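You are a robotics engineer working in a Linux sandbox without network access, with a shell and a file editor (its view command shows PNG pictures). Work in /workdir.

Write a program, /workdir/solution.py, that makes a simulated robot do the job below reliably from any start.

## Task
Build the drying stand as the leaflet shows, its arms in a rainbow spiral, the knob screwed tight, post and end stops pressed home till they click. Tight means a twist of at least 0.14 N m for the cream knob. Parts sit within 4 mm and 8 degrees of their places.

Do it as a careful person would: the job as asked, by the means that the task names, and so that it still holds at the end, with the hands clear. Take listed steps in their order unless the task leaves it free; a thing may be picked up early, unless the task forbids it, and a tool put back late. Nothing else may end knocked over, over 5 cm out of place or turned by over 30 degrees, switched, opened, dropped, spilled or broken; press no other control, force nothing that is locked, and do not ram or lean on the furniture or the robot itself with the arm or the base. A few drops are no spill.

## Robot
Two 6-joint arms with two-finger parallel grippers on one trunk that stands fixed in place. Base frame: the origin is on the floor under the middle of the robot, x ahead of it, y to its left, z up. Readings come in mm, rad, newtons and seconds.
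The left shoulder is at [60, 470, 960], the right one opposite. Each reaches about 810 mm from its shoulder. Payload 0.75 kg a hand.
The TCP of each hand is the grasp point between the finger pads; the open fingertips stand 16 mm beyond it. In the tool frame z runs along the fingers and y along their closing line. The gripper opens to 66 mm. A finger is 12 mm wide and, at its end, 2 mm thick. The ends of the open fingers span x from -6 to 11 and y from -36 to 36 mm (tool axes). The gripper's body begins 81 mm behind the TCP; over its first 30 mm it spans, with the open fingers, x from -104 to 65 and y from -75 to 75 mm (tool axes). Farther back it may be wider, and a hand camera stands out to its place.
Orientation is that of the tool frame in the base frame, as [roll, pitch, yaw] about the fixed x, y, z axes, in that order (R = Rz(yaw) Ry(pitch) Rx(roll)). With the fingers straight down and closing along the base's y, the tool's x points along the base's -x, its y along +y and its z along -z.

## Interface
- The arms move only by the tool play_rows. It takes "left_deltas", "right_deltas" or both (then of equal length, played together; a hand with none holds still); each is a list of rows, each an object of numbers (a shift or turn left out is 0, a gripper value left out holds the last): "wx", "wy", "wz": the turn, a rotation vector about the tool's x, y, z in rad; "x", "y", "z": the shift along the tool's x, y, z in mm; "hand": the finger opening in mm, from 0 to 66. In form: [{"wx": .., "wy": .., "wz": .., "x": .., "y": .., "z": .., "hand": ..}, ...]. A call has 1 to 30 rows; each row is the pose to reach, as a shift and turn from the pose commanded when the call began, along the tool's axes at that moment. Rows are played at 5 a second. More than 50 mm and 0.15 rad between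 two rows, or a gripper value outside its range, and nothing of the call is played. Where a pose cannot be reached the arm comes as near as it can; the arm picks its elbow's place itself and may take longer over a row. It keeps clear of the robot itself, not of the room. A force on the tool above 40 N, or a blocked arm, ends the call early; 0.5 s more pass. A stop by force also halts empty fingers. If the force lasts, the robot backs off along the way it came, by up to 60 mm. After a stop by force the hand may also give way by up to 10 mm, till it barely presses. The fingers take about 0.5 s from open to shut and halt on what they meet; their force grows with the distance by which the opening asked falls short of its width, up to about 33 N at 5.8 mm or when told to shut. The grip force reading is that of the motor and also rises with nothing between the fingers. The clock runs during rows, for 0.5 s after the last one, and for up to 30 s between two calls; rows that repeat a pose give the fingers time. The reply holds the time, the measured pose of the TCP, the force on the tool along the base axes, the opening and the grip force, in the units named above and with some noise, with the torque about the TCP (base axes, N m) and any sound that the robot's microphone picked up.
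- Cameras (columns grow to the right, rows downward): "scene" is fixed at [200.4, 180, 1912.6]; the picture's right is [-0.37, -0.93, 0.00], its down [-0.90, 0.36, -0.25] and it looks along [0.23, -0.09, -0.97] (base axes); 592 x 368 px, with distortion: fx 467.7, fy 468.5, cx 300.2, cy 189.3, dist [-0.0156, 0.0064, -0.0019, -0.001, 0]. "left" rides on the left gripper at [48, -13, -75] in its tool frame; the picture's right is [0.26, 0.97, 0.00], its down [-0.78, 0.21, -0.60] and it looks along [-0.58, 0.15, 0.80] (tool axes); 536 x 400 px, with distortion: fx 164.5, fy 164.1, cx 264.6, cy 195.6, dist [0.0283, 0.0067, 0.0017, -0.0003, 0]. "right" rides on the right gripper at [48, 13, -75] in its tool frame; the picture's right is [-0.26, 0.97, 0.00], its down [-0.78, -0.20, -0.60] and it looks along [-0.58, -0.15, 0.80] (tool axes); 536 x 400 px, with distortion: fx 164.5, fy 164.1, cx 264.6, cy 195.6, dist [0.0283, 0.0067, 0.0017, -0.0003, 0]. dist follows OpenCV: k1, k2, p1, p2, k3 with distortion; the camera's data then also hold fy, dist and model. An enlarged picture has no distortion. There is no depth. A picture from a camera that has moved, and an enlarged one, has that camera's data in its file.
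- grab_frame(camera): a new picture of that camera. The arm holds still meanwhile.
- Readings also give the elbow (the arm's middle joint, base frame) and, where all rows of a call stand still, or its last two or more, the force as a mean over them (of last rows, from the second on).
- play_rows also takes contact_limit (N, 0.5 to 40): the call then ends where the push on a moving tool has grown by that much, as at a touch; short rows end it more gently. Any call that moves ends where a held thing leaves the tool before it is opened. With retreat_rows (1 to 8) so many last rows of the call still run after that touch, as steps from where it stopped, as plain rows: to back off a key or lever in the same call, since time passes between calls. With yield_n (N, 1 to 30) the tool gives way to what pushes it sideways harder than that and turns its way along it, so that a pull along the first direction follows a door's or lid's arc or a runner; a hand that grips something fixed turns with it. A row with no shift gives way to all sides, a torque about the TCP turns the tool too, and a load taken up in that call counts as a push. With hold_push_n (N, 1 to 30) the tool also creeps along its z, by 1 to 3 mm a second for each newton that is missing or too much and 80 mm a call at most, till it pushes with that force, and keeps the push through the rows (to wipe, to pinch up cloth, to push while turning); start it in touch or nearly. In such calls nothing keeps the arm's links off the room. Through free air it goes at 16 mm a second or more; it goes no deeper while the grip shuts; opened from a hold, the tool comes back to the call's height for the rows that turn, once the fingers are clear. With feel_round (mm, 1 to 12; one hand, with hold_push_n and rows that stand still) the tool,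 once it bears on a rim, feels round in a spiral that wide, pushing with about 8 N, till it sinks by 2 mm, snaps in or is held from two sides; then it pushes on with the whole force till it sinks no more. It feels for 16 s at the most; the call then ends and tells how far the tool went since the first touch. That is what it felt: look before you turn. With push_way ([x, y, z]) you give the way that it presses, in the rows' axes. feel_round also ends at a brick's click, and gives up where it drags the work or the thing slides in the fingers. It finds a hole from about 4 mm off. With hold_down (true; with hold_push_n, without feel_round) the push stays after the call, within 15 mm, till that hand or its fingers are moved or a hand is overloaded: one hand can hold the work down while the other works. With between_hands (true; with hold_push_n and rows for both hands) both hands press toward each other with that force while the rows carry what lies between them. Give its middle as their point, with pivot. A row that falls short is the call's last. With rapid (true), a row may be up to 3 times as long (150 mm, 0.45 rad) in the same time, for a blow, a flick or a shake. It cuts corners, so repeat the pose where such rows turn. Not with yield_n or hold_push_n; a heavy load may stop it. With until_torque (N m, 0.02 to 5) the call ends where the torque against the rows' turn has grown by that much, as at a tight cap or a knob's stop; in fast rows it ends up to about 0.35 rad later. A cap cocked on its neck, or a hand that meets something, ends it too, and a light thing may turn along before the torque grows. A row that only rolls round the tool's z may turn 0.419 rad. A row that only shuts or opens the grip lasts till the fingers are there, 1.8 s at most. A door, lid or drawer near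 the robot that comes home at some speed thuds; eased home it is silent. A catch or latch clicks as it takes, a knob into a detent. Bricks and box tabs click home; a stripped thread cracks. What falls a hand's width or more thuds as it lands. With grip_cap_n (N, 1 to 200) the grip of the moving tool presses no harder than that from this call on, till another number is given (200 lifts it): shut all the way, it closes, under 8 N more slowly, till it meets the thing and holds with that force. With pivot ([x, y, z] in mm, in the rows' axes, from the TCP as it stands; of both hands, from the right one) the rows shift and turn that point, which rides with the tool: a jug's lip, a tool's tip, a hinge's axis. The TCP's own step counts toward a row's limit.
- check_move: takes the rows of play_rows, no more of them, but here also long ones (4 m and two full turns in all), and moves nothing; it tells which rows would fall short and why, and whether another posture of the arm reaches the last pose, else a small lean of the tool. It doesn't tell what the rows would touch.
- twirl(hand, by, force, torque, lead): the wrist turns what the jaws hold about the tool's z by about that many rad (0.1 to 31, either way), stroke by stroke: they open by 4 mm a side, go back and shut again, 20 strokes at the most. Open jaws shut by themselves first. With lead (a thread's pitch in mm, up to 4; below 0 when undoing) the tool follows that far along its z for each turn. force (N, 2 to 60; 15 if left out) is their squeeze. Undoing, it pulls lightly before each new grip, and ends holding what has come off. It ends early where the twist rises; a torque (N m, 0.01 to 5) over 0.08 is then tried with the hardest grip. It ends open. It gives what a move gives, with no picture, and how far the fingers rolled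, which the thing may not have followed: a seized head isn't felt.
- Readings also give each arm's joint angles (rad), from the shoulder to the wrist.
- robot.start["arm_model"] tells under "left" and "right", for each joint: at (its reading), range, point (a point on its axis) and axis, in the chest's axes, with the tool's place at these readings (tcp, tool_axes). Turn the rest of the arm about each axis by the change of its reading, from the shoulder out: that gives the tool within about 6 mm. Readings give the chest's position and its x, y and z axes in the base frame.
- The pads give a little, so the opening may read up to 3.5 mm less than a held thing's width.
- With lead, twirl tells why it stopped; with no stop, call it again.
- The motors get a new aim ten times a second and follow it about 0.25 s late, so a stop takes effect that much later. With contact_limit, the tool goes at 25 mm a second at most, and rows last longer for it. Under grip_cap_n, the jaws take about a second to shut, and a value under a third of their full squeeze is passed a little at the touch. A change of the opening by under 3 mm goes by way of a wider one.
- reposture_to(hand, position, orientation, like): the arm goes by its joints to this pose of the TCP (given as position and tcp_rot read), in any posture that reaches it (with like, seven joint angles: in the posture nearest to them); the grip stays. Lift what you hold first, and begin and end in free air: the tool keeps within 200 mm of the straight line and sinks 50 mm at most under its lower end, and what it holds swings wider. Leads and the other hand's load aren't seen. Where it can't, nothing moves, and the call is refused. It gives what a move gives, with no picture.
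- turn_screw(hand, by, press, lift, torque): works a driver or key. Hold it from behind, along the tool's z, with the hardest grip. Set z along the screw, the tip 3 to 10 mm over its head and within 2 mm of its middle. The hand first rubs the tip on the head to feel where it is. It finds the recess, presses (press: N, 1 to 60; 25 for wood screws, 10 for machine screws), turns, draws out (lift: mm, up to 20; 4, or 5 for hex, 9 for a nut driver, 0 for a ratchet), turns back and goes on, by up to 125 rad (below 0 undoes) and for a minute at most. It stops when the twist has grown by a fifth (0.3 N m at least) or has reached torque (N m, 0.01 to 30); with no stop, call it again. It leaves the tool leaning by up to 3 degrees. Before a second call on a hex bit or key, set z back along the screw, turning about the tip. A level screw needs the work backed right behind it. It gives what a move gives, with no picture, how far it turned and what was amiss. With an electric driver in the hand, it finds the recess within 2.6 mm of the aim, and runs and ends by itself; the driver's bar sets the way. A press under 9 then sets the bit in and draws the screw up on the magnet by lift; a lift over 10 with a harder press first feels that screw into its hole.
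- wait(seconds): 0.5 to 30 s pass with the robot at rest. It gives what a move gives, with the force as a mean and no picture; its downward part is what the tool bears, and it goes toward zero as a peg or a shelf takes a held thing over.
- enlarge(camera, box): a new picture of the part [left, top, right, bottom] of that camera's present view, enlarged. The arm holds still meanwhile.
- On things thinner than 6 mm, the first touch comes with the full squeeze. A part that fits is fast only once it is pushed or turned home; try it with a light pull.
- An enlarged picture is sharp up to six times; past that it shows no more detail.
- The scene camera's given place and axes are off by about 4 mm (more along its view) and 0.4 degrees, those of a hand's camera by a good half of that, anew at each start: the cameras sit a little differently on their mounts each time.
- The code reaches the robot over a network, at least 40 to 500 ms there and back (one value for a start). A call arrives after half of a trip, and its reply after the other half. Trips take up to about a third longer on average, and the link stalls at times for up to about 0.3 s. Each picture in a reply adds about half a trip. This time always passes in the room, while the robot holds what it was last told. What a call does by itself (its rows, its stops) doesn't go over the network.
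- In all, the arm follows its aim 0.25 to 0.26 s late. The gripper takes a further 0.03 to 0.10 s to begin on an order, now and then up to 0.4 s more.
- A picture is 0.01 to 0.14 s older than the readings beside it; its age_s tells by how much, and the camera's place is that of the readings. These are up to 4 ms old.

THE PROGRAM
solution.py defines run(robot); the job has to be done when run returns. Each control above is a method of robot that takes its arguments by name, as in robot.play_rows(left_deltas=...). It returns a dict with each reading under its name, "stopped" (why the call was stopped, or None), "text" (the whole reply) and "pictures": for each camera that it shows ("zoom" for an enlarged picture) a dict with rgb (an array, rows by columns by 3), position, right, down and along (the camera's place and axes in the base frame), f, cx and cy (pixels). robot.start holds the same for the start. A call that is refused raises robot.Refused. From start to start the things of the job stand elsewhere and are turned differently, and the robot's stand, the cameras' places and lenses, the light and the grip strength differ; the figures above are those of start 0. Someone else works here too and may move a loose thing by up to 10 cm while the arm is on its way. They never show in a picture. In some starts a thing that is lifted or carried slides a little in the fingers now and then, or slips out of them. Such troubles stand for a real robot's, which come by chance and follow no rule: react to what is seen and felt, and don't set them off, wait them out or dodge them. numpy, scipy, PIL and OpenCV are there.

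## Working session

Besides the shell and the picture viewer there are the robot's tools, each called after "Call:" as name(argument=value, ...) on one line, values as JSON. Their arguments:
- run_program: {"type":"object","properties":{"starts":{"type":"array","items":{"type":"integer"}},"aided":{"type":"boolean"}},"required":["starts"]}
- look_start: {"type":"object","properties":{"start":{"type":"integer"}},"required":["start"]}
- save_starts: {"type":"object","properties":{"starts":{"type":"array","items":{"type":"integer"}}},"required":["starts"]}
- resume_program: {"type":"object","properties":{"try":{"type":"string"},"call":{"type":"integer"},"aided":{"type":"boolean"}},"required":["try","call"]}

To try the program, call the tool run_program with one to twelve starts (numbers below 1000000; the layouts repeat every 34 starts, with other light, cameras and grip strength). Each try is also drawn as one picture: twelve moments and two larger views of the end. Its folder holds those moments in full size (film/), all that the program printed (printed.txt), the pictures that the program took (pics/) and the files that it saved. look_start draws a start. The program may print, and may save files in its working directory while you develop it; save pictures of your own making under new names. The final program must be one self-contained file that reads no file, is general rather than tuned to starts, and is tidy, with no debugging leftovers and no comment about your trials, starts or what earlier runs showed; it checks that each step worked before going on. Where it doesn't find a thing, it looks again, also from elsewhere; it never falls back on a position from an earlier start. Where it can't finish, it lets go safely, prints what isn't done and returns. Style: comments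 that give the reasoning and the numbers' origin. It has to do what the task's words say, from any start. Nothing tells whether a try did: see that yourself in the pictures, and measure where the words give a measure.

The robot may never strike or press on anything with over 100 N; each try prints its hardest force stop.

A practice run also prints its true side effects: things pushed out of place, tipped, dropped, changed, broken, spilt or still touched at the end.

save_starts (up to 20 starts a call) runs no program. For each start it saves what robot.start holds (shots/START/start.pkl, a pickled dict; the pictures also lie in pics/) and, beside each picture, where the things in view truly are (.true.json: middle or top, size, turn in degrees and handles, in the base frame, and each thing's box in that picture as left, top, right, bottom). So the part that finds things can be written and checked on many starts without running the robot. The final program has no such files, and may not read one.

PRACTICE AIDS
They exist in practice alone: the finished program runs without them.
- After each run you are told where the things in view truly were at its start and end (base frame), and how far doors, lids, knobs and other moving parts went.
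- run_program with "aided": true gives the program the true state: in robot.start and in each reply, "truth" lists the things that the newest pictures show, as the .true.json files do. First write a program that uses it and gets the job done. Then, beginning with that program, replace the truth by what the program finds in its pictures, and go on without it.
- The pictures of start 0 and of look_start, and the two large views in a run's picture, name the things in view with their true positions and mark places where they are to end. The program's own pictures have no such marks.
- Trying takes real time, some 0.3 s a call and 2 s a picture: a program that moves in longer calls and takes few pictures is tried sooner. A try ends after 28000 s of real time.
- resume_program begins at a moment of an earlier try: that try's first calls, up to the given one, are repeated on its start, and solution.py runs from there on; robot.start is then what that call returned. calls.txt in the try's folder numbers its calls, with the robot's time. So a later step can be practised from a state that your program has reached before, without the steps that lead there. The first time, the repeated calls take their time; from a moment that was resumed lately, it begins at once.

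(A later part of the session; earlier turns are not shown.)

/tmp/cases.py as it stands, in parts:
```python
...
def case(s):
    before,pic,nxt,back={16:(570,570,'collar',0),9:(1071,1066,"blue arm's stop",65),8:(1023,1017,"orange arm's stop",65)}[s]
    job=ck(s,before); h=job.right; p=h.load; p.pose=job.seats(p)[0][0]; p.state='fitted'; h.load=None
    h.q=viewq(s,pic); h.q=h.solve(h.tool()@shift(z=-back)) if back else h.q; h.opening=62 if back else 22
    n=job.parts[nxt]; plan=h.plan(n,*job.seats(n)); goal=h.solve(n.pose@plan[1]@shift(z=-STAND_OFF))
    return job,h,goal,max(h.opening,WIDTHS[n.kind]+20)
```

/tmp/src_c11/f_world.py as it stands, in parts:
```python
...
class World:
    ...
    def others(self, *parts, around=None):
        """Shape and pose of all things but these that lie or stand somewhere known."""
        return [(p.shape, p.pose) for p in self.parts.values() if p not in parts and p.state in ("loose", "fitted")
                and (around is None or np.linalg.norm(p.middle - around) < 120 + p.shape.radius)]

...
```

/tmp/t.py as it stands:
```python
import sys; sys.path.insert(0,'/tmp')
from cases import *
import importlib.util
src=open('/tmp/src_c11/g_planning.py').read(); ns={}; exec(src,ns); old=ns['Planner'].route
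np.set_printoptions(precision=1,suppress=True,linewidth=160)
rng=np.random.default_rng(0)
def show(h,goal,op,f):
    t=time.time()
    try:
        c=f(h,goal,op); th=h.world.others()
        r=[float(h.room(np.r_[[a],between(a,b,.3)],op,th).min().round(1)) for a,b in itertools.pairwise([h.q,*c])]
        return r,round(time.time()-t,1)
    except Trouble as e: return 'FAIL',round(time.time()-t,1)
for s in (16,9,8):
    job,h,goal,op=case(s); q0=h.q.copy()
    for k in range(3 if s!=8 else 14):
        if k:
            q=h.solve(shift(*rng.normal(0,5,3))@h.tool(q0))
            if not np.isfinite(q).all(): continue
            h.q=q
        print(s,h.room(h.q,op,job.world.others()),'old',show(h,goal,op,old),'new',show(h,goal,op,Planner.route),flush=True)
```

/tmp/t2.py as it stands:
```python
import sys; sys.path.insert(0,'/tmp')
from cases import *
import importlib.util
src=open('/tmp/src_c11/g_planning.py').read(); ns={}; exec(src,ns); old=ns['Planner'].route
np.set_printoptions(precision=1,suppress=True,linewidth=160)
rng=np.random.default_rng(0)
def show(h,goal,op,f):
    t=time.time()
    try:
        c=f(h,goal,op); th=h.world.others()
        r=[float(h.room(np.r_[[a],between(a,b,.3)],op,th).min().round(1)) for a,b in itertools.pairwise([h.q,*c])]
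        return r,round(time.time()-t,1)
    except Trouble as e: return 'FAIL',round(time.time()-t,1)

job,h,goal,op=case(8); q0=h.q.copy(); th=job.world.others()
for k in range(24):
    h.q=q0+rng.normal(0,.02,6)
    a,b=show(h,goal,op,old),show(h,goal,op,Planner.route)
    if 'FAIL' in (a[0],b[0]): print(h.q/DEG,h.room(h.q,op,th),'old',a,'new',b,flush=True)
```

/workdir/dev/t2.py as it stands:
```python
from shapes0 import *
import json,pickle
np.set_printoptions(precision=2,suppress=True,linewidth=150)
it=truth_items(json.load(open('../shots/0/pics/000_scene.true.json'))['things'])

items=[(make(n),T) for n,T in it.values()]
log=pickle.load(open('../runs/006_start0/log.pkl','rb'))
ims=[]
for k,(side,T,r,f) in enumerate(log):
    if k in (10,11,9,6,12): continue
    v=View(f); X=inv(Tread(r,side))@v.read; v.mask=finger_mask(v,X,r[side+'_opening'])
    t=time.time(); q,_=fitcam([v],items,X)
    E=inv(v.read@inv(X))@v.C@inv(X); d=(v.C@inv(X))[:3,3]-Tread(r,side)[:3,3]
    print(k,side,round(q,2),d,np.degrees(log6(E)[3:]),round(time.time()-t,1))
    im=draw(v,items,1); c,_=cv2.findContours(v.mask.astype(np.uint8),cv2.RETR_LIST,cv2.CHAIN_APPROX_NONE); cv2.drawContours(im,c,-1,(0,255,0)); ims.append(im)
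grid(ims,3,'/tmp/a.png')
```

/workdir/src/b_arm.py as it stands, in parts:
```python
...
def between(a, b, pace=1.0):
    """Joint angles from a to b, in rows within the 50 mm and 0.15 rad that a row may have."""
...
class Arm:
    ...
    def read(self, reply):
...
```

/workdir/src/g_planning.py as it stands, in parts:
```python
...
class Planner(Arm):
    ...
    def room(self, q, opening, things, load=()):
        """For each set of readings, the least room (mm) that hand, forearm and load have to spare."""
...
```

View /tmp/a.png

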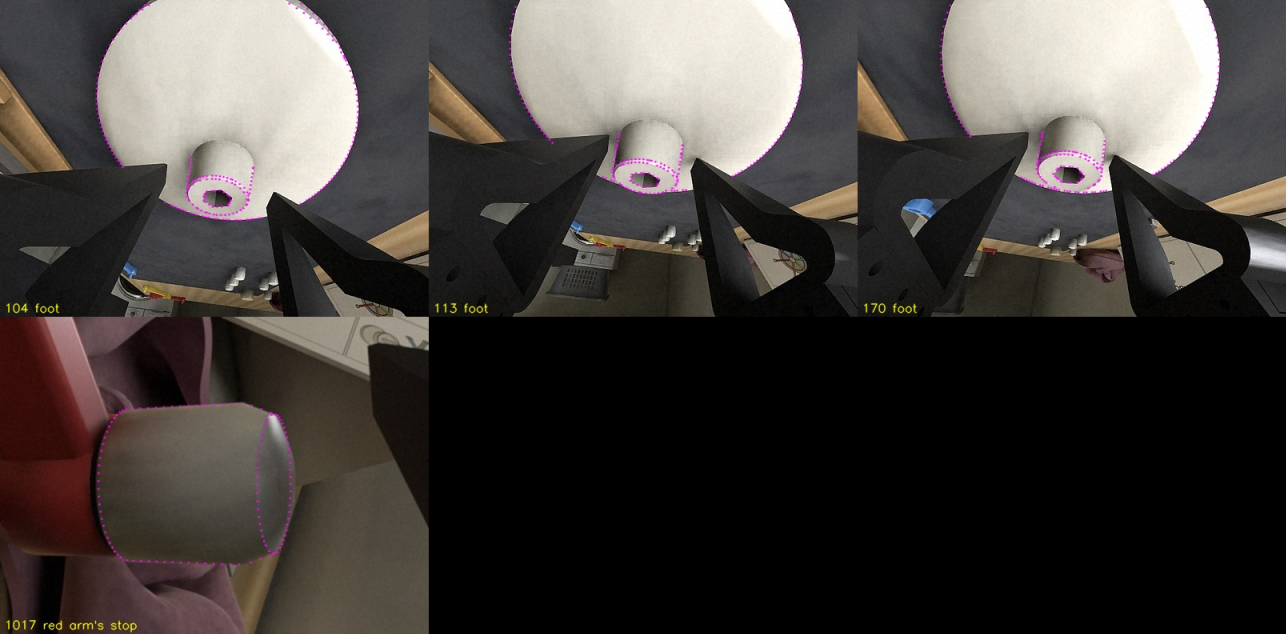

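```bash
cd /workdir/dev; export PYTHONPATH=$PYTHONPATH:/workdir/src:/workdir/dev; python3 - <<'E'
s=open('/tmp/t.py').read(); s=s[:s.index('for s in (16')]
s+='''
job,h,goal,op=case(8); th=job.world.others()
q=h.q=np.array([-24.,69.2,37.8,61.5,110.2,-25.1])*DEG
names=[p.name for p in job.parts.values() if p.state in('loose','fitted')]
print({n:round(float(h.room(q,op,[t])[0]),1) for n,t in zip(names,th) if h.room(q,op,[t])[0]<h.room(q,op,[])[0]},h.room(q,op,[]))
def prof(b): return h.room(np.r_[[q],between(q,b,.3)],op,th)
for j in range(5):
  for d in (-.15,.15):
    print(j,d,prof(q+d*np.eye(6)[j]))
print(prof(q-[0,.5,0,0,0,0]))
'''
open('/tmp/t2.py','w').write(s)
E
python3 /tmp/t2.py; cd ..; for s in 9 12 13 15 16 17 18 19; do awk '/ slide /{f=1; printf "\n'$s' %s: ",$3} /settle/{if(f) last=$0; n++} /closed/{if(f){sub(/^ *[0-9]+ +settle/,"",last); printf "%s n=%d",last,n}; f=0; n=0}' runs/068_start$s/log.txt; done
```

```text
{'red': 26.9, 'blue': 21.6, 'purple': 13.3, "red arm's stop": 17.8} [40.]
0 -0.15 [13.3 10.5  7.6  6.4 10.4 18.3 23.6]
0 0.15 [ 13.3   9.3   6.1   6.   -1.4 -12.3 -22.2]
1 -0.15 [13.3  2.1 -4.1 -3.5 -0.2  3.4 10.7]
1 0.15 [ 13.3  11.1   5.3   7.3   6.8   2.4 -10.8]
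2 -0.15 [13.3  7.4  1.3 -0.9  1.2]
2 0.15 [13.3 10.9  6.7  5.4  5.6]
3 -0.15 [13.3 12.3 10.9 10.   8.9]
3 0.15 [13.3 10.6  7.6  4.5  1.3]
4 -0.15 [13.3 14.6 15.2 17.1 21.1]
4 0.15 [13.3  8.8  4.3  0.2 -3.5]
[13.3  0.8 -4.  -3.4  0.8  6.6 17.8 23.8 25.5 31.6 35.9 40.  40.  40.  40.  40.  40.  40.  40. ]

9 left:  [-2.8 -0.7 -2.0] n=6
9 right:  [-1.2 -1.3 -2.7] n=1
9 right:  [-0.8 0.4 -0.5] n=1
12 right:  [-0.1 1.4 -2.2] n=1
12 right:  [-0.8 2.1 -1.9] n=1
12 right:  [-1.6 0.8 -1.0] n=1
12 right:  [0.2 0.1 -1.7] n=1
13 right:  [0.1 -0.3 -1.2] n=1
13 right:  [-0.2 -0.9 -1.3] n=1
13 right:  [-0.5 -1.4 -0.9] n=1
13 right:  [-2.6 -0.8 -2.0] n=1
15 right:  [-0.4 0.8 -0.2] n=1
15 right:  [-1.1 0.4 -0.7] n=1
15 right:  [-0.9 1.1 -0.4] n=1
16 left:  [-2.2 0.8 -3.0] n=4
16 right:  [-2.1 1.9 -0.7] n=1
16 right:  [0.2 -0.3 0.4] n=1
16 right:  [-0.3 1.3 -0.4] n=1
17 right:  [-1.6 2.1 -1.0] n=1
17 right:  [-0.7 0.4 -0.3] n=1
17 right:  [-0.7 -0.8 -0.3] n=1
18 left:  [-2.1 -0.4 -2.8] n=6
18 right:  [-0.2 -0.0 -1.0] n=1
18 right:  [-0.0 -1.3 -1.0] n=1
19 right:  [1.0 -0.7 -2.0] n=1
19 right:  [-0.4 -0.3 -0.7] n=1
19 right:  [0.6 0.4 0.2] n=1
```

```bash
cd /workdir; ls; wc -l src/*; cat src/b_arm.py
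```

```text
build.py
dev
kk
kl
ks
kt
lg
mont.py
pics
runs
shots
solution.py
src
start0
      0 src/__pycache__
     80 src/a_geometry.py
    188 src/b_arm.py
    208 src/c_shapes.py
    161 src/d_views.py
     11 src/devlog.py
    158 src/e_finding.py
    221 src/f_world.py
    246 src/g_planning.py
    265 src/h_hand.py
      7 src/head.txt
    302 src/i_job.py
    484 src/j_stand.py
   2331 total
from a_geometry import *

# -------------------------------------------------------------------- arms
# Link lengths and joint ranges are those of robot.start["arm_model"]. The left arm counts
# three of its joints the other way round; here both are counted like the right one.
SHOULDER = {"left": np.array([60.0, 470.0, 960.0]), "right": np.array([60.0, -470.0, 960.0])}
SENSE = {"left": np.array([-1, 1, 1, -1, 1, -1]), "right": np.ones(6)}
UPPER_ARM, FOREARM, HAND_LENGTH = np.array([60.0, 300.0]), 300.0, 199.8
# Kept some degrees inside the ranges. The wrist stays bent: straight, it has no sideways motion.
LOWEST = np.array([-100, -70, 22, -165, 16, -165]) * DEG
HIGHEST = np.array([100, 69, 165, 165, 120, 165]) * DEG
# A joint rests behind its aim by its friction, and below it by its sag for each 300 mm of
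# lever that the hand's weight has on it (rad; the aim less the reading, moving either way).
FRICTION = np.array([4.0, 9.5, 7.0, 2.0, 2.0, 4.5]) / 1000
SAG = np.array([0.0, 11.5, 9.0, 0.0, 0.0, 0.0]) / 1000
# The motors' torque for each radian of lag (N mm), from the force readings beside that lag.
STIFFNESS = np.array([70, 200, 230, 88, 122, 21]) * 1000.0
# Spread of what the readings miss: joint zeros, the base's place and tilt, the camera's
# mount, and the links' bending under the hand's weight.
ERROR_SPREAD = np.r_[[0.03] * 6, [2.0] * 3, [0.012] * 2, [2.5] * 3, [0.004] * 3, [0.006] * 4]


def links(q):
    """The frames of the six joints and of the TCP, seen from the shoulder."""
    q = np.moveaxis(q, -1, 0)
    frames = [turn(2, q[0])]
    for step in (turn(1, q[1]), shift(UPPER_ARM[0], 0, UPPER_ARM[1]) @ turn(1, q[2] - np.pi / 2),
                 shift(FOREARM) @ turn(0, q[3]), turn(1, q[4]), turn(0, q[5]),
                 shift(HAND_LENGTH) @ turn(1, np.pi / 2)):
        frames.append(frames[-1] @ step)
    return frames


def jacobian(q, point):
    """How a point of the tool moves (rows 0 to 2) and the tool turns (3 to 5) with each joint."""
    frames = links(q)
    place = carry(frames[6], point)[..., 0, :]
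    axes = np.stack([f[..., :3, i] for f, i in zip(frames, (2, 1, 1, 0, 1, 0))], -1)
    arms = np.stack([place - f[..., :3, 3] for f in frames[:6]], -1)
    return np.concatenate([np.cross(axes, arms, axis=-2), axes], -2)


def levers(q):
    """The lever of the hand's weight on each joint, in units of 300 mm."""
    return jacobian(q, [-12.0, 0.0, -130.0])[..., 2, :] / 300


def joints_for(pose, branch=1):
    """Joint angles for poses seen from the shoulder; NaN where they are out of reach."""
    wrist = pose[..., :3, 3] - HAND_LENGTH * pose[..., :3, 2]
    far, upper = np.linalg.norm(wrist, axis=-1), np.linalg.norm(UPPER_ARM)
    crank = np.arctan2(*UPPER_ARM)
    with np.errstate(invalid="ignore"):
        at_shoulder = np.arccos((upper ** 2 + far ** 2 - FOREARM ** 2) / (2 * upper * far))
        at_elbow = np.arccos((upper ** 2 + FOREARM ** 2 - far ** 2) / (2 * upper * FOREARM))
    q0 = np.arctan2(wrist[..., 1], wrist[..., 0])
    q1 = np.arctan2(np.hypot(wrist[..., 0], wrist[..., 1]), wrist[..., 2]) - at_shoulder - crank
    q2 = np.pi - at_elbow + crank
    m = inv(turn(2, q0) @ turn(1, q1 + q2 - np.pi / 2)) @ pose @ turn(1, -np.pi / 2)
    return np.stack([q0, q1, q2, np.arctan2(branch * m[..., 1, 0], -branch * m[..., 2, 0]),
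                     branch * np.arccos(np.clip(m[..., 0, 0], -1, 1)),
                     np.arctan2(branch * m[..., 0, 1], branch * m[..., 0, 2])], -1)


def between(a, b, pace=1.0):
    """Joint angles from a to b, in rows within the 50 mm and 0.15 rad that a row may have."""
    poses = links(np.linspace(a, b, 11))[6]
    steps = untwist(inv(poses[:-1]) @ poses[1:])
    rows = 10 * (np.linalg.norm(steps.reshape(-1, 2, 3), axis=2) / [47, 0.14]).max()
    count = max(int(np.ceil(rows / pace)), 1)
    return a + np.arange(1, count + 1)[:, None] / count * (b - a)


class Arm:
    """One arm: its readings, what they miss (errors), and moves that allow for its soft joints."""

    def __init__(self, robot, side):
        self.robot, self.side = robot, side
        self.errors = np.zeros(len(ERROR_SPREAD))
        self.bias, self.sounds, self.shut = np.zeros(6), [], False
        self.read(robot.start)
        self.aim = self.q.copy()
        self.mount = inv(self.as_read) @ camera_pose(robot.start["pictures"][side])

    def read(self, reply):
        side = self.side
        self.as_read = shift(*reply[side + "_position"])
        self.as_read[:3, :3] = Rotation.from_euler("xyz", reply[side + "_tcp_rot"]).as_matrix()
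        # The pose is given more finely than the joint angles are.
        rough = np.delete(reply[side + "_joint angles"], 2) * SENSE[side]
        fine = joints_for(shift(*-SHOULDER[side]) @ self.as_read, 1 if rough[4] > 0 else -1)
        self.q = fine if np.all(np.abs(fine - rough) < 0.02) else rough
        self.opening = reply[side + "_opening"]
        self.force = np.array(reply.get(side + "_mean force", reply[side + "_force"]))
        self.moment = np.array(reply[side + "_moment"])
        self.listen(reply)

    def listen(self, reply):
        """Keep what the microphone picked up: a fit snaps as it takes, and pops as it comes apart."""
        for line in re.findall(r"^heard.*", reply.get("text", ""), re.MULTILINE):
            self.sounds += re.findall(r"snap|pop", line.replace("click", "snap"))

    def base(self, errors):
        return shift(*SHOULDER[self.side]) @ twist(np.r_[errors[6:11], 0])

    def tool(self, q=None, errors=None):
        """Where the tool truly is at these readings."""
        q = self.q if q is None else q
        errors = self.errors if errors is None else errors
        return self.base(errors) @ links(q + errors[:6] + np.r_[0, errors[17:], 0] * levers(q))[6]

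    def lens(self, errors=None):
        """The camera in the tool's frame."""
        return twist((self.errors if errors is None else errors)[11:17]) @ self.mount

    def solve(self, pose):
        """The readings at which the tool truly has this pose; NaN where it can't."""
        q = joints_for(inv(self.base(self.errors)) @ pose) - self.errors[:6]
        q = q - np.r_[0, self.errors[17:], 0] * levers(q)
        return np.where(((q >= LOWEST) & (q <= HIGHEST)).all(-1, keepdims=True), q, np.nan)

    def rest(self, q):
        """The aim about which the joints rest at q."""
        return q + SAG * levers(q) + self.bias

    def lag(self, q, force, point):
        """How far the aim must lead for this point of the tool to press with this force."""
        return np.asarray(force, float) @ jacobian(q, point)[..., :3, :] / STIFFNESS

    def felt_lag(self):
        """How far the aim leads now, by the motors' torque."""
        return -np.r_[self.force, 1000 * self.moment] @ jacobian(self.q, np.zeros(3)) / STIFFNESS

    def rows(self, aims, opening=None):
        steps = inv(links(self.aim)[6]) @ links(np.atleast_2d(aims))[6]
        rows = [dict(zip(("x", "y", "z", "wx", "wy", "wz"), step)) for step in untwist(steps).tolist()]
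        if opening is not None:
            rows[0]["hand"], self.shut = float(opening), opening == 0
        return rows

    def play(self, aims, opening=None, **options):
        """Give the motors these aims, one a row. Returns why the rows were stopped, or None."""
        aims = np.concatenate([between(a, b) for a, b in itertools.pairwise([self.aim, *np.atleast_2d(aims)])])
        for first in range(0, len(aims), 30):
            part = aims[first:first + 30]
            reply = self.robot.play_rows(**{self.side + "_deltas": self.rows(part, opening)}, **options)
            if self.played(reply, part[-1]):
                return reply["stopped"] or "the arm fell short"
        return None

    def follow(self, path, opening=None, **options):
        """Bring the readings along this path: each joint's aim leads it by its friction."""
        lead, aims = np.zeros(6), []
        for a, b in itertools.pairwise([self.q, *path]):
            lead = np.clip(lead + (b - a) / 0.002, -1, 1)
            aims.append(self.rest(b) + lead * FRICTION)
        return self.play(aims + aims[-1:], opening, **options)

    def roll(self, angle, step=0.4, dwell=1, **options):
        """Turn the last joint alone; such rows may be up to 0.419 rad long."""
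        count = int(abs(angle) / step) + 1
        rows = [{"wz": angle * min(k + 1, count) / count} for k in range(count + dwell)]
        reply = self.robot.play_rows(**{self.side + "_deltas": rows}, **options)
        return self.played(reply, self.aim + [0, 0, 0, 0, 0, angle])

    def played(self, reply, aim):
        """Take in a reply. Where the rows were cut short, the motors' torque tells what their aim is now."""
        self.read(reply)
        cut = bool(reply["stopped"]) or np.abs(self.q - aim)[:3].max() > 0.3
        self.aim = self.rest(self.q) + self.felt_lag() if cut else aim.copy()
        return cut

    def reposture(self, q):
        """A move to a pose given outright, after which the aim is known again."""
        pose = shift(*SHOULDER[self.side]) @ links(q)[6]
        reply = self.robot.reposture_to(
            hand=self.side, position=pose[:3, 3].tolist(),
            orientation=Rotation.from_matrix(pose[:3, :3]).as_euler("xyz").tolist(),
            like=np.insert(q * SENSE[self.side], 2, 0).tolist())
        self.bias[:] = 0
        self.played(reply, q)


def camera_pose(picture):
    pose = shift(*picture["position"])
    u, _, v = np.linalg.svd(np.c_[picture["right"], picture["down"], picture["along"]])
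    pose[:3, :3] = u @ v
    return posewc: src/__pycache__: Is a directory
```

```bash
cd /workdir; cat src/g_planning.py
```

```text
from f_world import *

# ---------------------------------------------------------------- planning


def box_points(low, high, step=12):
    axes = [np.linspace(a, b, int(np.ceil((b - a) / step)) + 1) for a, b in zip(low, high)]
    points = np.stack(np.meshgrid(*axes), -1).reshape(-1, 3)
    return points[((points == low) | (points == high)).any(1)]


@functools.cache
def hand_points(side, opening):
    """Points all over a hand, in the tool's frame, and the room that each is to have (mm)."""
    heights = np.linspace(FINGER[-1, 0], FINGER[0, 0] - 1.5, 18)
    finger = finger_points(np.array([np.interp(heights, FINGER[::-1, 0], c) for c in FINGER[::-1].T]).T, opening)
    points = np.concatenate([
        finger, finger * [1, -1, 1],
        box_points((-20, -75, -103), (27, 75, -70)),  # rail
        box_points((-104, -25, -133), (-20, 25, -88)),  # the big camera on its bracket
        box_points((41, 4, -96), (62, 22, -74)) * [1, 1 if side == "right" else -1, 1],  # the small one
        box_points((-40, -30, -220), (30, 30, -103), 20)])  # motor and wrist
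    return points, np.interp(points[:, 2], [-70, 10], [6, 0])


def pinch(height, depth, aside, tilt):
    """Fingers on an upright thing: depth mm from their tips they pass its axis at about this height,
    but their lower corner stays 2 mm over its underside. Tilted, they may be set aside, away from the floor."""
    aside *= np.clip(tilt / (20 * DEG), -1, 1)
    height = max(height, 2 + depth * np.cos(tilt) + (8 - abs(aside)) * abs(np.sin(tilt)))
    return shift(z=height) @ pointing(0, tilt) @ shift(-aside, 0, depth - 16)


def grasps(places, holds, tilts, liked):
    """All tool poses in a part's frame for these places, holds (height, depth, aside) and tilts, and how
    much each is disliked. Further holds are shallow ones, for a part that is hard to get at."""
    tilts = np.array(tilts) * DEG
    poses = np.array(places)[:, None] @ np.array([pinch(*hold, tilt) for hold in holds for tilt in tilts])
    dislike = np.add.outer(2.0 * np.arange(len(holds)), ((tilts - liked * DEG) / (35 * DEG)) ** 2)
    return poses.reshape(-1, 4, 4), np.tile(dislike.ravel(), len(places))


def askew(angle, rise, dislike):
    """Grasps on an arm's bar with the hand leaning sideways, so much higher up as that takes."""
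    places = [shift(46, 0, 7 + rise) @ half @ turn(0, way * angle) @ shift(z=-7) for half in HALVES for way in (-1, 1)]
    poses, dislikes = grasps(places, [(7, 5, 4)], range(-20, 25, 10), 0)
    return poses, dislikes + dislike


AROUND = turn(2, np.arange(0, 360, 15) * DEG)
SIXTHS, HALVES = AROUND[::4], AROUND[::12]
SMALL_TILTS, BIG_TILTS = range(-50, 55, 5), [t for t in range(-90, 95, 5) if abs(t) >= 40]
LEVEL_TILTS = -90, -70, 70, 90  # for a small part that has toppled
ON_BAR = grasps([shift(x) @ half for x in (42, 50, 58) for half in HALVES], [(7, 5, 4)], SMALL_TILTS, -10)
# The width between the fingers, and the grasps. A positive tilt has the camera underneath.
WIDTHS = {"foot": 34, "post": 14, "dish": 3, "sleeve": 26, "arm": 8, "collar": 30, "knob": 33, "stop": 19}
GRASPS = {
    "foot": grasps(AROUND, [(29, 12, 0)], SMALL_TILTS, 10),
    "post": grasps(AROUND[::2], [(68, 10, 0), (68, 3, 4)], BIG_TILTS, 60),
    "dish": grasps([t @ shift(y=y) for t in AROUND for y in (-55, 55)], [(11, 6, 4)], SMALL_TILTS, 20),
    "sleeve": grasps(AROUND, [(42, 12, 0), (51, 5, 4)], range(-90, 95, 5), 40),
    "arm": ON_BAR,
    "collar": grasps(AROUND, [(5, 3, 4)], SMALL_TILTS, 0),
    "knob": grasps(AROUND, [(14, 11, 0), (15, 4, 4)], [*SMALL_TILTS, *LEVEL_TILTS], 0),
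    "stop": grasps(AROUND, [(11, 8, 0), (12, 4, 4), (12, 3, 0)], [*SMALL_TILTS, *LEVEL_TILTS], 0),
}
# At the stand, the knob is turned by the wrist's roll, and the camera has to see under a stop.
SEATING = {**GRASPS, "sleeve": grasps(AROUND, [(42, 12, 0)], range(-90, 95, 5), 40),
           "knob": grasps(AROUND, [(14, 11, 0)], [0], 0), "stop": grasps(AROUND, [(11, 8, 0)], range(0, 45, 5), 15)}
# An arm that lies close along the robot's platform is taken with the hand leaning away sideways.
GRASPS["arm"] = tuple(map(np.concatenate, zip(ON_BAR, askew(12 * DEG, 2.5, 3), askew(24 * DEG, 4.5, 6))))
STAND_OFF = 65  # mm from which a part is looked at before the fingers go round it
LIFT = 45
SIGHT = np.array([-0.17, 0, 0.985])  # from the camera, well clear of the fingertips
# The robot's own platform, as check_move outlines it: short of it, an arm halts of its own accord.
PLATFORM = Shape().block(60, 830, (125, -590), (125, 590))


class Planner(Arm):
    """An arm that knows the room it needs."""

    def __init__(self, robot, side, world):
        super().__init__(robot, side)
        self.world = world
        self.load, self.grip = None, None  # the part that is held, and its pose in the tool's frame

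    def room(self, q, opening, things, load=()):
        """For each set of readings, the least room (mm) that hand, forearm and load have to spare."""
        q = np.atleast_2d(q)
        points, needs = hand_points(self.side, round(opening))
        points, needs = np.r_[points, np.reshape(load, (-1, 3))], np.r_[needs, np.zeros(len(load)), [45] * 8]
        frames = shift(*SHOULDER[self.side]) @ links(q)
        elbow, wrist = frames[2:4, :, None, :3, 3]
        to_platform = PLATFORM.distance(carry(frames[6], points[::3])).min(1) - 6
        points = np.concatenate([carry(self.tool(q), points),
                                 elbow + np.linspace(0, 1, 8)[:, None] * (wrist - elbow)], 1)
        spare = points[..., 2] - self.world.floor(points[..., 0], points[..., 1]) - needs
        least = np.minimum(np.minimum(spare.min(1), to_platform), 40)
        for shape, pose in things if self.world.mat is None else [(self.world.scenery, self.world.mat), *things]:
            near = shape.distance(carry(inv(pose), points[:, ::25].reshape(-1, 3))).reshape(len(q), -1).min(1) < 100
            if near.any():
                least[near] = np.minimum(least[near], (shape.distance(carry(inv(pose), points[near])) - needs).min(1))
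        return least

    def outline(self):
        """Points of the load, in the tool's frame."""
        return carry(self.grip, self.load.shape.edges[::12, :3]) if self.load else ()

    def strain(self, q):
        """How awkward postures are: near a joint's end, stretched out, or with the wrist straight."""
        soft = np.array([20, 18, 25, 60, 20, 30]) * DEG
        nearness = np.maximum(1 - np.minimum(q - LOWEST, HIGHEST - q) / soft, 0)
        return np.nan_to_num((nearness ** 2).sum(-1) * 3 + 0.1 * q[..., 5] ** 2, nan=np.inf)

    def raised(self, pose, height):
        """The pose lifted, and drawn in a little, as the reach shrinks with the height."""
        inwards = SHOULDER[self.side][:2] - pose[..., :2, 3]
        inwards *= 0.2 * height / np.linalg.norm(inwards, axis=-1, keepdims=True)
        return shift(inwards[..., 0], inwards[..., 1], height) @ pose

    def taking(self, poses):
        """Readings (on the last axis but one) for taking hold at these tool poses: before, there, after."""
        return self.solve(np.stack([poses @ shift(z=-STAND_OFF), poses, self.raised(poses, LIFT)], -3))

    def giving(self, poses, rise):
        """The same for coming down by rise mm to these tool poses and backing away."""
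        return self.solve(np.stack([shift(z=rise) @ poses, poses, poses @ shift(z=-40)], -3))

    def spare(self, q, part, things):
        """The room along the way through these readings, with the fingers open for the part."""
        return self.room(np.concatenate([np.linspace(q[0], q[1], 5), np.linspace(q[1], q[2], 3)[1:]]),
                         WIDTHS[part.kind] + 16, things).min()

    def plan(self, part, goals, rise, start=None, cost=0.0, more=(), seating=True):
        """The best way to bring the part to one of the goals, from start or as it is held.
        Returns (cost, grasp, goal), or None."""
        held = start is None and self.load is part
        start = part.pose if start is None else start
        holds, dislike = (inv(self.grip)[None], np.zeros(1)) if held else (SEATING if seating else GRASPS)[part.kind]
        things = [*self.world.others(part), *more]
        taking = self.taking(start @ holds)
        costs = dislike + (0 if held else self.strain(taking).max(-1))
        able = np.nonzero(np.isfinite(costs))[0]
        giving = np.concatenate([self.giving(some[:, None] @ holds[able], rise)
                                 for some in np.array_split(np.array(goals), len(goals) // 16 + 1)])
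        costs = costs[able] + np.reshape(cost, (-1, 1)) + np.array([self.strain(q).max(-1) for q in giving])
        known = {}

        def tightness(q, pose):
            key = tuple(np.round(q[1], 3))
            if key not in known:
                spare = min(self.spare(q, part, things), self.clear_of(part, pose, q[1]))
                # A part that has slid in the fingers has to go on all the same, even if they brush the mat.
                known[key] = np.inf if spare < (-6 if held else -1) else max(2 - spare, 0) / 2
            return known[key]

        best = None
        for g, k in zip(*np.unravel_index(np.argsort(costs, axis=None), costs.shape)):
            total = costs[g, k]
            if total >= (best[0] if best else np.inf):
                break
            total += 0 if held else tightness(taking[able[k]], start)
            total += tightness(giving[g, k], goals[g]) if total < np.inf else 0
            if total < (best[0] if best else np.inf):
                best = total, holds[able[k]], goals[g]
        return best

    def ease(self, part, starts, goals, rise):
        """The least strain with which the part could be brought to a goal from each start, room aside."""
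        holds, dislike = SEATING[part.kind]
        costs = dislike + self.strain(self.giving(goals[:, None] @ holds, rise)).max(-1).min(0)
        able = np.argsort(costs)[:len(costs) // 2]
        near = np.linalg.norm(starts[:, :2, 3] - SHOULDER[self.side][:2], axis=1) < 760
        ease = np.full(len(starts), np.inf)
        for some in np.array_split(np.nonzero(near)[0], 20):
            ease[some] = (costs[able] + self.strain(self.solve(starts[some, None] @ holds[able]))).min(1)
        return ease

    def clear_of(self, part, pose, q):
        """The room between a part and the hand that holds it, the fingers apart."""
        points, needs = hand_points(self.side, WIDTHS[part.kind])
        body = points[:, 2] < -69
        return (part.shape.distance(carry(inv(pose) @ self.tool(q), points[body])) - needs[body]).min()

    def vantages(self, point, distance, count):
        """Up to so many readings at which the camera sees the point past the fingers, from unlike sides."""
        turns = pointing(np.arange(0, 360, 20)[:, None] * DEG, np.arange(-30, 61, 15) * DEG).reshape(-1, 4, 4)
        q = self.solve(shift(*point) @ turns @ shift(*-self.mount[:3, 3] - distance * SIGHT))
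        sights, things, chosen = turns[:, :3, :3] @ SIGHT, self.world.others(), []
        costs = self.strain(q) + 0.3 * np.nan_to_num(np.abs(q - self.q).sum(1)) + 4 * (1 + sights[:, 2])
        while len(chosen) < count and np.isfinite(costs.min()):
            k = costs.argmin()
            costs[k] = np.inf
            if self.room(q[k], self.opening, things, self.outline())[0] > 15:
                chosen.append(q[k])
                costs += 4 * np.exp(-np.sum((sights - sights[k]) ** 2, 1) / 0.15) + turns[:, :3, 0] @ turns[k, :3, 0]
        return chosen

    def route(self, goal, opening):
        """Readings to pass on the way to the goal: straight if there is room, else over the top,
        and from under the stand's arms by a step aside before that."""
        things, load = self.world.others(), self.outline()

        def spare(a, b):
            path = np.r_[[a], between(a, b, 0.3)]
            return path, self.room(path, opening, things, load)

        def free(a, b):
            """Is b reached from a without coming closer to anything?"""
            if not np.all((b >= np.minimum(a, LOWEST)) & (b <= np.maximum(a, HIGHEST))):
                return False
            room = spare(a, b)[1]
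            return room.min() >= min(room[0] - 1.5, max(room[0] / 2, 8), 15)

        def ups(q, steps):
            for back, height in steps:
                ways = self.solve(self.raised(self.tool(q) @ shift(z=-back), height)), q - [0, height / 500, 0, 0, 0, 0]
                yield from itertools.islice((way for way in ways if free(q, way)), 1)

        def ways_out(q, effort):
            steps = (0, 50), (0, 110), (60, 0), (60, 80), (0, 180), (60, 170), (0, 260)
            ways = [[], *([up] for up in ups(q, steps if effort else ()))]
            if effort > 1:
                asides = [*(q + np.outer([-0.5, -0.3, -0.15, 0.15, 0.3, 0.5], np.eye(6)[0])),
                          *(self.solve(shift(*far * way[:3, 0]) @ self.tool(q)) for far in (25, 70, 140) for way in AROUND[::3])]
                ways += [[aside, up] for aside in asides if free(q, aside) for up in ups(aside, steps[4::2])]
            return ways

        best = (-np.inf, [])
        for effort in range(3):
            ways = itertools.product(ways_out(self.q, effort), ways_out(goal, effort))
            for out, back in sorted(ways, key=lambda w: np.abs(np.diff([self.q, *w[0], *w[1][::-1], goal], axis=0)).sum())[:300]:
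                path, room = spare([self.q, *out][-1], [goal, *back][-1])
                # The arm trails its aim, so the room has to grow with the distance from both ends.
                places = carry(self.tool(path), [(0, 0, 0), (-100, 0, -100)])
                ends = [np.linalg.norm(places - places[k], axis=2).max(1) for k in (0, -1)]
                wanted = np.minimum(22, np.minimum(room[0] + 0.1 * ends[0], room[-1] + 0.1 * ends[1]) - 1.5)
                corners = [*out, *back[::-1], goal]
                if np.all(room >= wanted):
                    return corners
                best = max(best, (room.min(), corners), key=lambda b: b[0])
            if effort and best[0] > 10:
                break
        if best[0] < 0:
            raise Trouble("no free way for the hand")
        return best[1]
```

```bash
cd /workdir; cat src/h_hand.py
```

```text
from g_planning import *

# ------------------------------------------------- moving, looking, holding
PARKED = shift(330, -560, 1050) @ pointing(-20 * DEG, 0)  # for the right hand
MIRROR = np.diag([1.0, -1, 1, 1])


class Hand(Planner):
    def __init__(self, robot, side, world):
        super().__init__(robot, side, world)
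        self.wide = View(robot.start["pictures"][side], self)

    def own(self, pose):
        """A pose for the right hand, mirrored if this is the left."""
        return pose if self.side == "right" else MIRROR @ pose @ MIRROR

    def move(self, path, opening=None, free=True, **options):
        if not np.isfinite(path).all():
            raise Trouble("a pose is out of reach")
        moved = np.abs(path[-1] - self.q) > 3 * FRICTION
        stopped = self.follow(path, opening, **options)
        note("   move", self.side, len(path), (path[-1] - self.q) * 1000, "bias", self.bias * 1000, self.force)  # dev
        self.checked(stopped)
        if free:
            self.bias += 0.4 * moved * np.clip(path[-1] - self.q, -0.03, 0.03)

    def travel(self, goal, opening=None):
        """Go to these readings by a free way, halting at its corners so as not to cut them."""
        if not np.isfinite(goal).all():
            raise Trouble("a pose is out of reach")
        corners = self.route(goal, max(self.opening, opening or 0))
        self.move(np.concatenate([[*between(a, b, 0.7 if self.load else 0.9), b]
                                  for a, b in itertools.pairwise([self.q, *corners])]), opening)

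    def glide(self, pose, step=10, **options):
        """Go to a tool pose in a straight line, step mm a row."""
        now = self.tool()
        way = untwist(inv(now) @ pose)
        rows = int(max(np.linalg.norm(way[:3]) / step, np.linalg.norm(way[3:]) / 0.08)) + 1
        self.move(self.solve(np.array([now @ twist(way * (k + 1) / rows) for k in range(rows)])), **options)

    def nudge(self, way, point):
        """Shift a point of the tool by a few mm with the three big joints. They move in jerks of
        1 to 2 mm, so the aims go 80 % of the way; a joint that is to stay is eased. The wrist
        jerks by 3 mm and is left alone."""
        step = np.linalg.solve(jacobian(self.q, point)[:3, :3], way)
        sense, lag = np.sign(step) * (np.abs(step) > 0.0009), (self.aim - self.rest(self.q))[:3]
        lead = np.where(sense == 0, 0.7 * lag, sense * np.maximum(0.8 * FRICTION[:3], sense * lag) + 0.8 * step)
        self.checked(self.play([self.aim + np.r_[lead - lag, 0, 0, 0]] * 2))

    def settle(self, pose, point, tolerance):
        """Bring a point of the tool to where this pose has it."""
        for _ in range(7):
            miss = (carry(pose, point) - carry(self.tool(), point))[0]
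            note("   settle", miss)  # dev
            if np.hypot(*miss[:2]) < tolerance and abs(miss[2]) < max(tolerance, 1.3):
                return
            self.nudge(np.clip(miss, -6, 6), point)

    def centre(self, pose):
        """Bring the open fingers evenly round what they are to close on, and ease the joints."""
        across = self.tool()[:3, 1]
        for _ in range(6):
            miss = (carry(pose, TIP) - carry(self.tool(), TIP))[0] @ across
            note("   centre", miss, self.force)  # dev
            if abs(miss) < 0.45:
                break
            self.nudge(miss * across, TIP)
        self.checked(self.play([self.aim - 0.7 * self.felt_lag() * [1, 1, 1, 0, 0, 0]]))
        note("   centred", (carry(pose, TIP) - carry(self.tool(), TIP))[0] @ across, self.force)  # dev

    def overreach(self, point):
        """How far (mm) the aim lies beyond the tool, friction apart: it presses with some 1.5 N a mm."""
        lag = self.aim - self.rest(self.q)
        return jacobian(self.q, point)[:3] @ (lag - np.clip(lag, -FRICTION, FRICTION))

    def checked(self, stopped):
        part = self.load
        if part and (self.opening < WIDTHS[part.kind] / 2 - 1 or "left the tool" in (stopped or "")):
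            self.load, part.state, part.pose = None, "lost", self.tool() @ self.grip
            raise Trouble(f"the {part.name} slipped from the fingers")
        if stopped:
            raise Trouble(f"the {self.side} hand was stopped: {stopped}")

    def fingers(self, opening, force=200):
        """Open or shut the fingers; with a limit on their force they take a second."""
        self.play([self.aim] * (3 if force == 200 else 6), opening, grip_cap_n=force)

    def push(self, force):
        """Press down with this force, of which the joints' friction keeps back some 4 N."""
        aim = self.rest(self.q) + self.lag(self.q, -force * UP, TIP)
        self.checked(self.play([np.r_[aim[:5], self.aim[5]]] * 2))

    def back_off(self):
        """Get away from whatever a failed step has left the hand close to."""
        try:
            if self.load and self.load.kind == "foot":
                return self.let_go("loose")
            if self.shut and not self.load and self.opening > 1.5:  # they are on something that is to stay
                self.fingers(min(self.opening + 16, 66))
            if self.room(self.q, self.opening, self.world.others(), self.outline())[0] < 20 or self.tool()[2, 3] < 790:
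                self.glide(shift(z=30) @ self.tool() if self.load else self.tool() @ shift(z=-40), 8)
        except (Trouble, self.robot.Refused):
            self.play([self.rest(self.q)])

    def park(self):
        self.travel(self.solve(self.own(PARKED)), 0)

    def picture(self, points=None):
        """A picture enlarged round these points, or of the whole view."""
        return View(self.snap(None if points is None else self.box_round(points)), self)

    def box_round(self, points):
        pixels, size = self.wide.pixels(carry(inv(self.tool() @ self.lens()), points)), self.wide.size
        low, high = np.clip(pixels.min(0), 0, size), np.clip(pixels.max(0), 0, size)
        half = size / 2 * np.clip(((high - low) / size).max(), 1 / 6, 0.9)
        middle = np.clip((low + high) / 2, half, size - half)
        return np.r_[middle - half, middle + half].round().astype(int).tolist()

    def snap(self, box=None):
        reply = self.robot.enlarge(camera=self.side, box=box) if box else self.robot.grab_frame(camera=self.side)
        self.listen(reply)
        return reply["pictures"]["zoom" if box else self.side]

    def sees(self, tool, points):
        """Would the camera see these points from this tool pose, past the fingers and their load?"""
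        camera = tool @ self.lens()
        near = carry(inv(camera), points)
        screens = [(fingers_shape(self.opening), tool)] + ([(self.load.shape, tool @ self.grip)] if self.load else [])
        return (self.wide.within(self.wide.pixels(near), 8).all() and near[:, 2].min() > 15
                and not any(shape.hides(carry(inv(pose), points), (inv(pose) @ camera)[:3, 3]).any() for shape, pose in screens))

    def look_round(self, place, distance, count=3):
        """Pictures of a place's surroundings from several sides."""
        views = []
        for q in self.vantages(place, distance, count):
            self.travel(q, None if self.load else 0)
            views += [self.picture(), self.picture(ball(place, 0.5 * distance))]
        return views

    def look_at(self, part, views, search=3.0, flat=False):
        """Take one more picture of a part that is not held, and fit its pose to all of them.
        One picture tells little of height and lean; a part known to lie flat keeps them."""
        views.append(self.picture(ball(part.middle, part.shape.radius + 2 * search + 2)))
        tip, free = 0.01 + 0.25 / part.shape.radius, np.array([1, 1, 0.1, 0.1, 0.1, 1]) if flat else 1
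        motion, share, last = refine(views, [(part.shape, part.pose)], shift(*part.middle),
                                     np.array([4, 4, 2, tip, tip, 0.06]) * free,
                                     np.array([1, 1, 0.5, 0.003, 0.003, 0.01]) * free * search,
                                     self.world.others(part, around=part.middle))
        note("  look_at", part.name, share, last, carry(motion, part.middle)[0] - part.middle, untwist(motion)[3:] / DEG)  # dev
        note.picture(views[-1], [(part.shape, motion @ part.pose)], part.name)  # dev
        if last < SEEN:  # pictures from unlike postures may disagree by 2 mm, so the last is also tried alone
            last = refine(views[-1:], [(part.shape, motion @ part.pose)], shift(*part.middle), [2, 2, 2, 0.02, 0.02, 0.03],
                          [1, 1, 1, 0.003, 0.003, 0.01], self.world.others(part, around=part.middle))[1]
            note("  alone", last)  # dev
        if last < SEEN:
            part.state = "lost"
            raise Trouble(f"the {part.name} is not where it was")
        part.pose = motion @ part.pose

    def close_in(self, part, grasp, opening, tolerance=1.5):
        """Bring the open fingers round a part, looking at it again and again on the way in."""
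        views = []
        self.travel(self.solve(part.pose @ grasp @ shift(z=-STAND_OFF)), opening)
        self.look_at(part, views)
        self.glide(part.pose @ grasp @ shift(z=-28))
        self.look_at(part, views, 1.5)
        self.glide(part.pose @ grasp, 6, free=False)
        self.settle(part.pose @ grasp, TIP, tolerance)
        self.look_at(part, views, 1.0)

    def grab(self, part, grasp):
        width = WIDTHS[part.kind]
        self.close_in(part, grasp, width + 20, 3 if part.kind == "foot" else 1.5)
        self.fingers(0)
        note("  closed", self.opening)  # dev
        if not width - 5 < self.opening < width + 3 or self.opening < 0.3:
            self.fingers(width + 20)
            raise Trouble(f"the fingers missed the {part.name}")
        self.load, part.state, self.grip = part, "held", inv(self.tool()) @ part.pose
        if part.kind == "arm":  # the pads have set its bar square
            self.grip = self.grip @ shift(z=8) @ turn(0, np.arctan(self.grip[1, 2] / self.grip[1, 1])) @ shift(z=-8)
            grasp = shift(grasp[0, 3])
        self.grip[1, 3] -= (self.grip @ grasp)[1, 3]  # the fingers have centred it

    def take(self, part, grasp):
        self.grab(part, grasp)
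        self.glide(self.raised(self.tool(), LIFT), 8)
        self.check_hold()

    def drag(self, goal):
        """Slide the held foot straight to the goal. That takes some 12 N. The aim leads by half of
        it, as the foot slips on in jerks; what is still missing then is added."""
        now = self.tool() @ self.grip
        way, angle = goal[:3, 3] - now[:3, 3], wrap(heading(goal) - heading(now))
        length = np.hypot(*way[:2]) + 1e-6
        shares = np.linspace(0, 1, int(max(length / 10, abs(angle) / 0.04)) + 2)
        path = self.solve(shift(*np.outer(way, shares)) @ shift(*now[:3, 3]) @ turn(2, angle * shares)
                          @ shift(*-now[:3, 3]) @ self.tool())
        self.move(path + self.lag(path, np.r_[way[:2] / length * 6, 3], TIP), free=False)
        missing = (goal - self.tool() @ self.grip)[:2, 3] @ way[:2] / length
        note("   drag", way, angle / DEG, self.force, self.opening, missing)  # dev
        if missing > 6:
            more = self.solve(shift(*way / length * min(missing, 25)) @ self.tool()) - self.q
            self.play(self.aim + np.outer([0.3, 0.6, 0.9, 0.9], np.nan_to_num(more)))
        self.play([self.rest(self.q)] * 2)

    def read_socket(self, foot):
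        """Find how the foot's hexagon is turned, from a close picture of it."""
        middle = carry(foot.pose, [0, 0, BOSS_HEIGHT])[0]
        view = self.picture(ball(middle, 24))
        fits = []
        for pose in foot.pose @ turn(2, np.arange(-24, 25, 12) * DEG):
            motion, share, _ = refine([view], [(SHAPES["socket"], pose)], shift(*middle), [2, 2, 0.5, 1e-3, 1e-3, 0.2],
                                      [1, 1, 0.2, 0, 0, 0.08])
            fits.append((share, motion @ pose))
        share, pose = max(fits, key=lambda f: f[0])
        note("  socket", [(round(s, 2), round(heading(p) / DEG, 1)) for s, p in fits])  # dev
        note.picture(view, [(SHAPES["socket"], pose)], "socket")  # dev
        foot.pose = foot.pose @ turn(2, heading(inv(foot.pose) @ pose))

    def check_hold(self):
        """See how the part sits in the fingers. It may have slid or swung between the pads."""
        part, tool = self.load, self.tool()
        view = self.picture(ball(carry(tool @ self.grip, part.shape.edges[::9, :3]), 8))
        slips = [FLAT, *(shift(*TIP) @ twist([x, 0, z, 0, swing * DEG, 0]) @ shift(*-TIP)
                         for x, z, swing in ((0, 4, 0), (-4, 0, 0), (4, 0, 0), (0, 0, -10), (0, 0, 10), (0, 8, 0),
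                                             (0, 0, -22), (0, 0, 22)))]
        motion, share, _ = best_of([view], [(part.shape, tool @ self.grip)], tool @ slips @ inv(tool), tool @ shift(*TIP),
                                   [2, 1.5, 2, 0.02, 0.06, 0.02], [1.5, 1.5, 1.5, 0.01, 0.03, 0.01],
                                   self.world.others(around=tool[:3, 3]))
        note("  hold", part.name, share, untwist(inv(tool) @ motion @ tool) / [1, 1, 1, DEG, DEG, DEG], self.opening)  # dev
        note.picture(view, [(part.shape, motion @ tool @ self.grip)], "hold")  # dev
        if share > SEEN:
            self.grip = inv(tool) @ motion @ tool @ self.grip
        part.pose = tool @ self.grip

    def let_go(self, state):
        """Ease off, open the fingers and draw them back."""
        part = self.load
        part.pose, part.state, self.load = self.tool() @ self.grip, state, None
        self.fingers(WIDTHS[part.kind] + 14)
        self.glide(self.tool() @ shift(z=-40), 8)

    def put(self, goals, cost=0.0):
        """Set the held part down on the table in one of these poses."""
        part = self.load
        plan = self.plan(part, goals, LIFT, cost=cost)
        if not plan:
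            raise Trouble(f"no place is in reach for the {part.name}")
        self.travel(self.solve(shift(z=LIFT) @ plan[2] @ inv(self.grip)))
        self.check_hold()
        self.glide(shift(z=7) @ plan[2] @ inv(self.grip))
        self.glide(shift(z=-2) @ plan[2] @ inv(self.grip), 3, free=False)
        self.let_go("loose")
        part.pose = plan[2]
        self.look_at(part, [], flat=True)


TIP = np.array([0.0, 0.0, 10.0])  # the middle of the pads


def ball(points, radius):
    """Points that span the room within radius of the given ones."""
    return (np.atleast_2d(points)[:, None] + radius * np.r_[np.eye(3), -np.eye(3)]).reshape(-1, 3)
```

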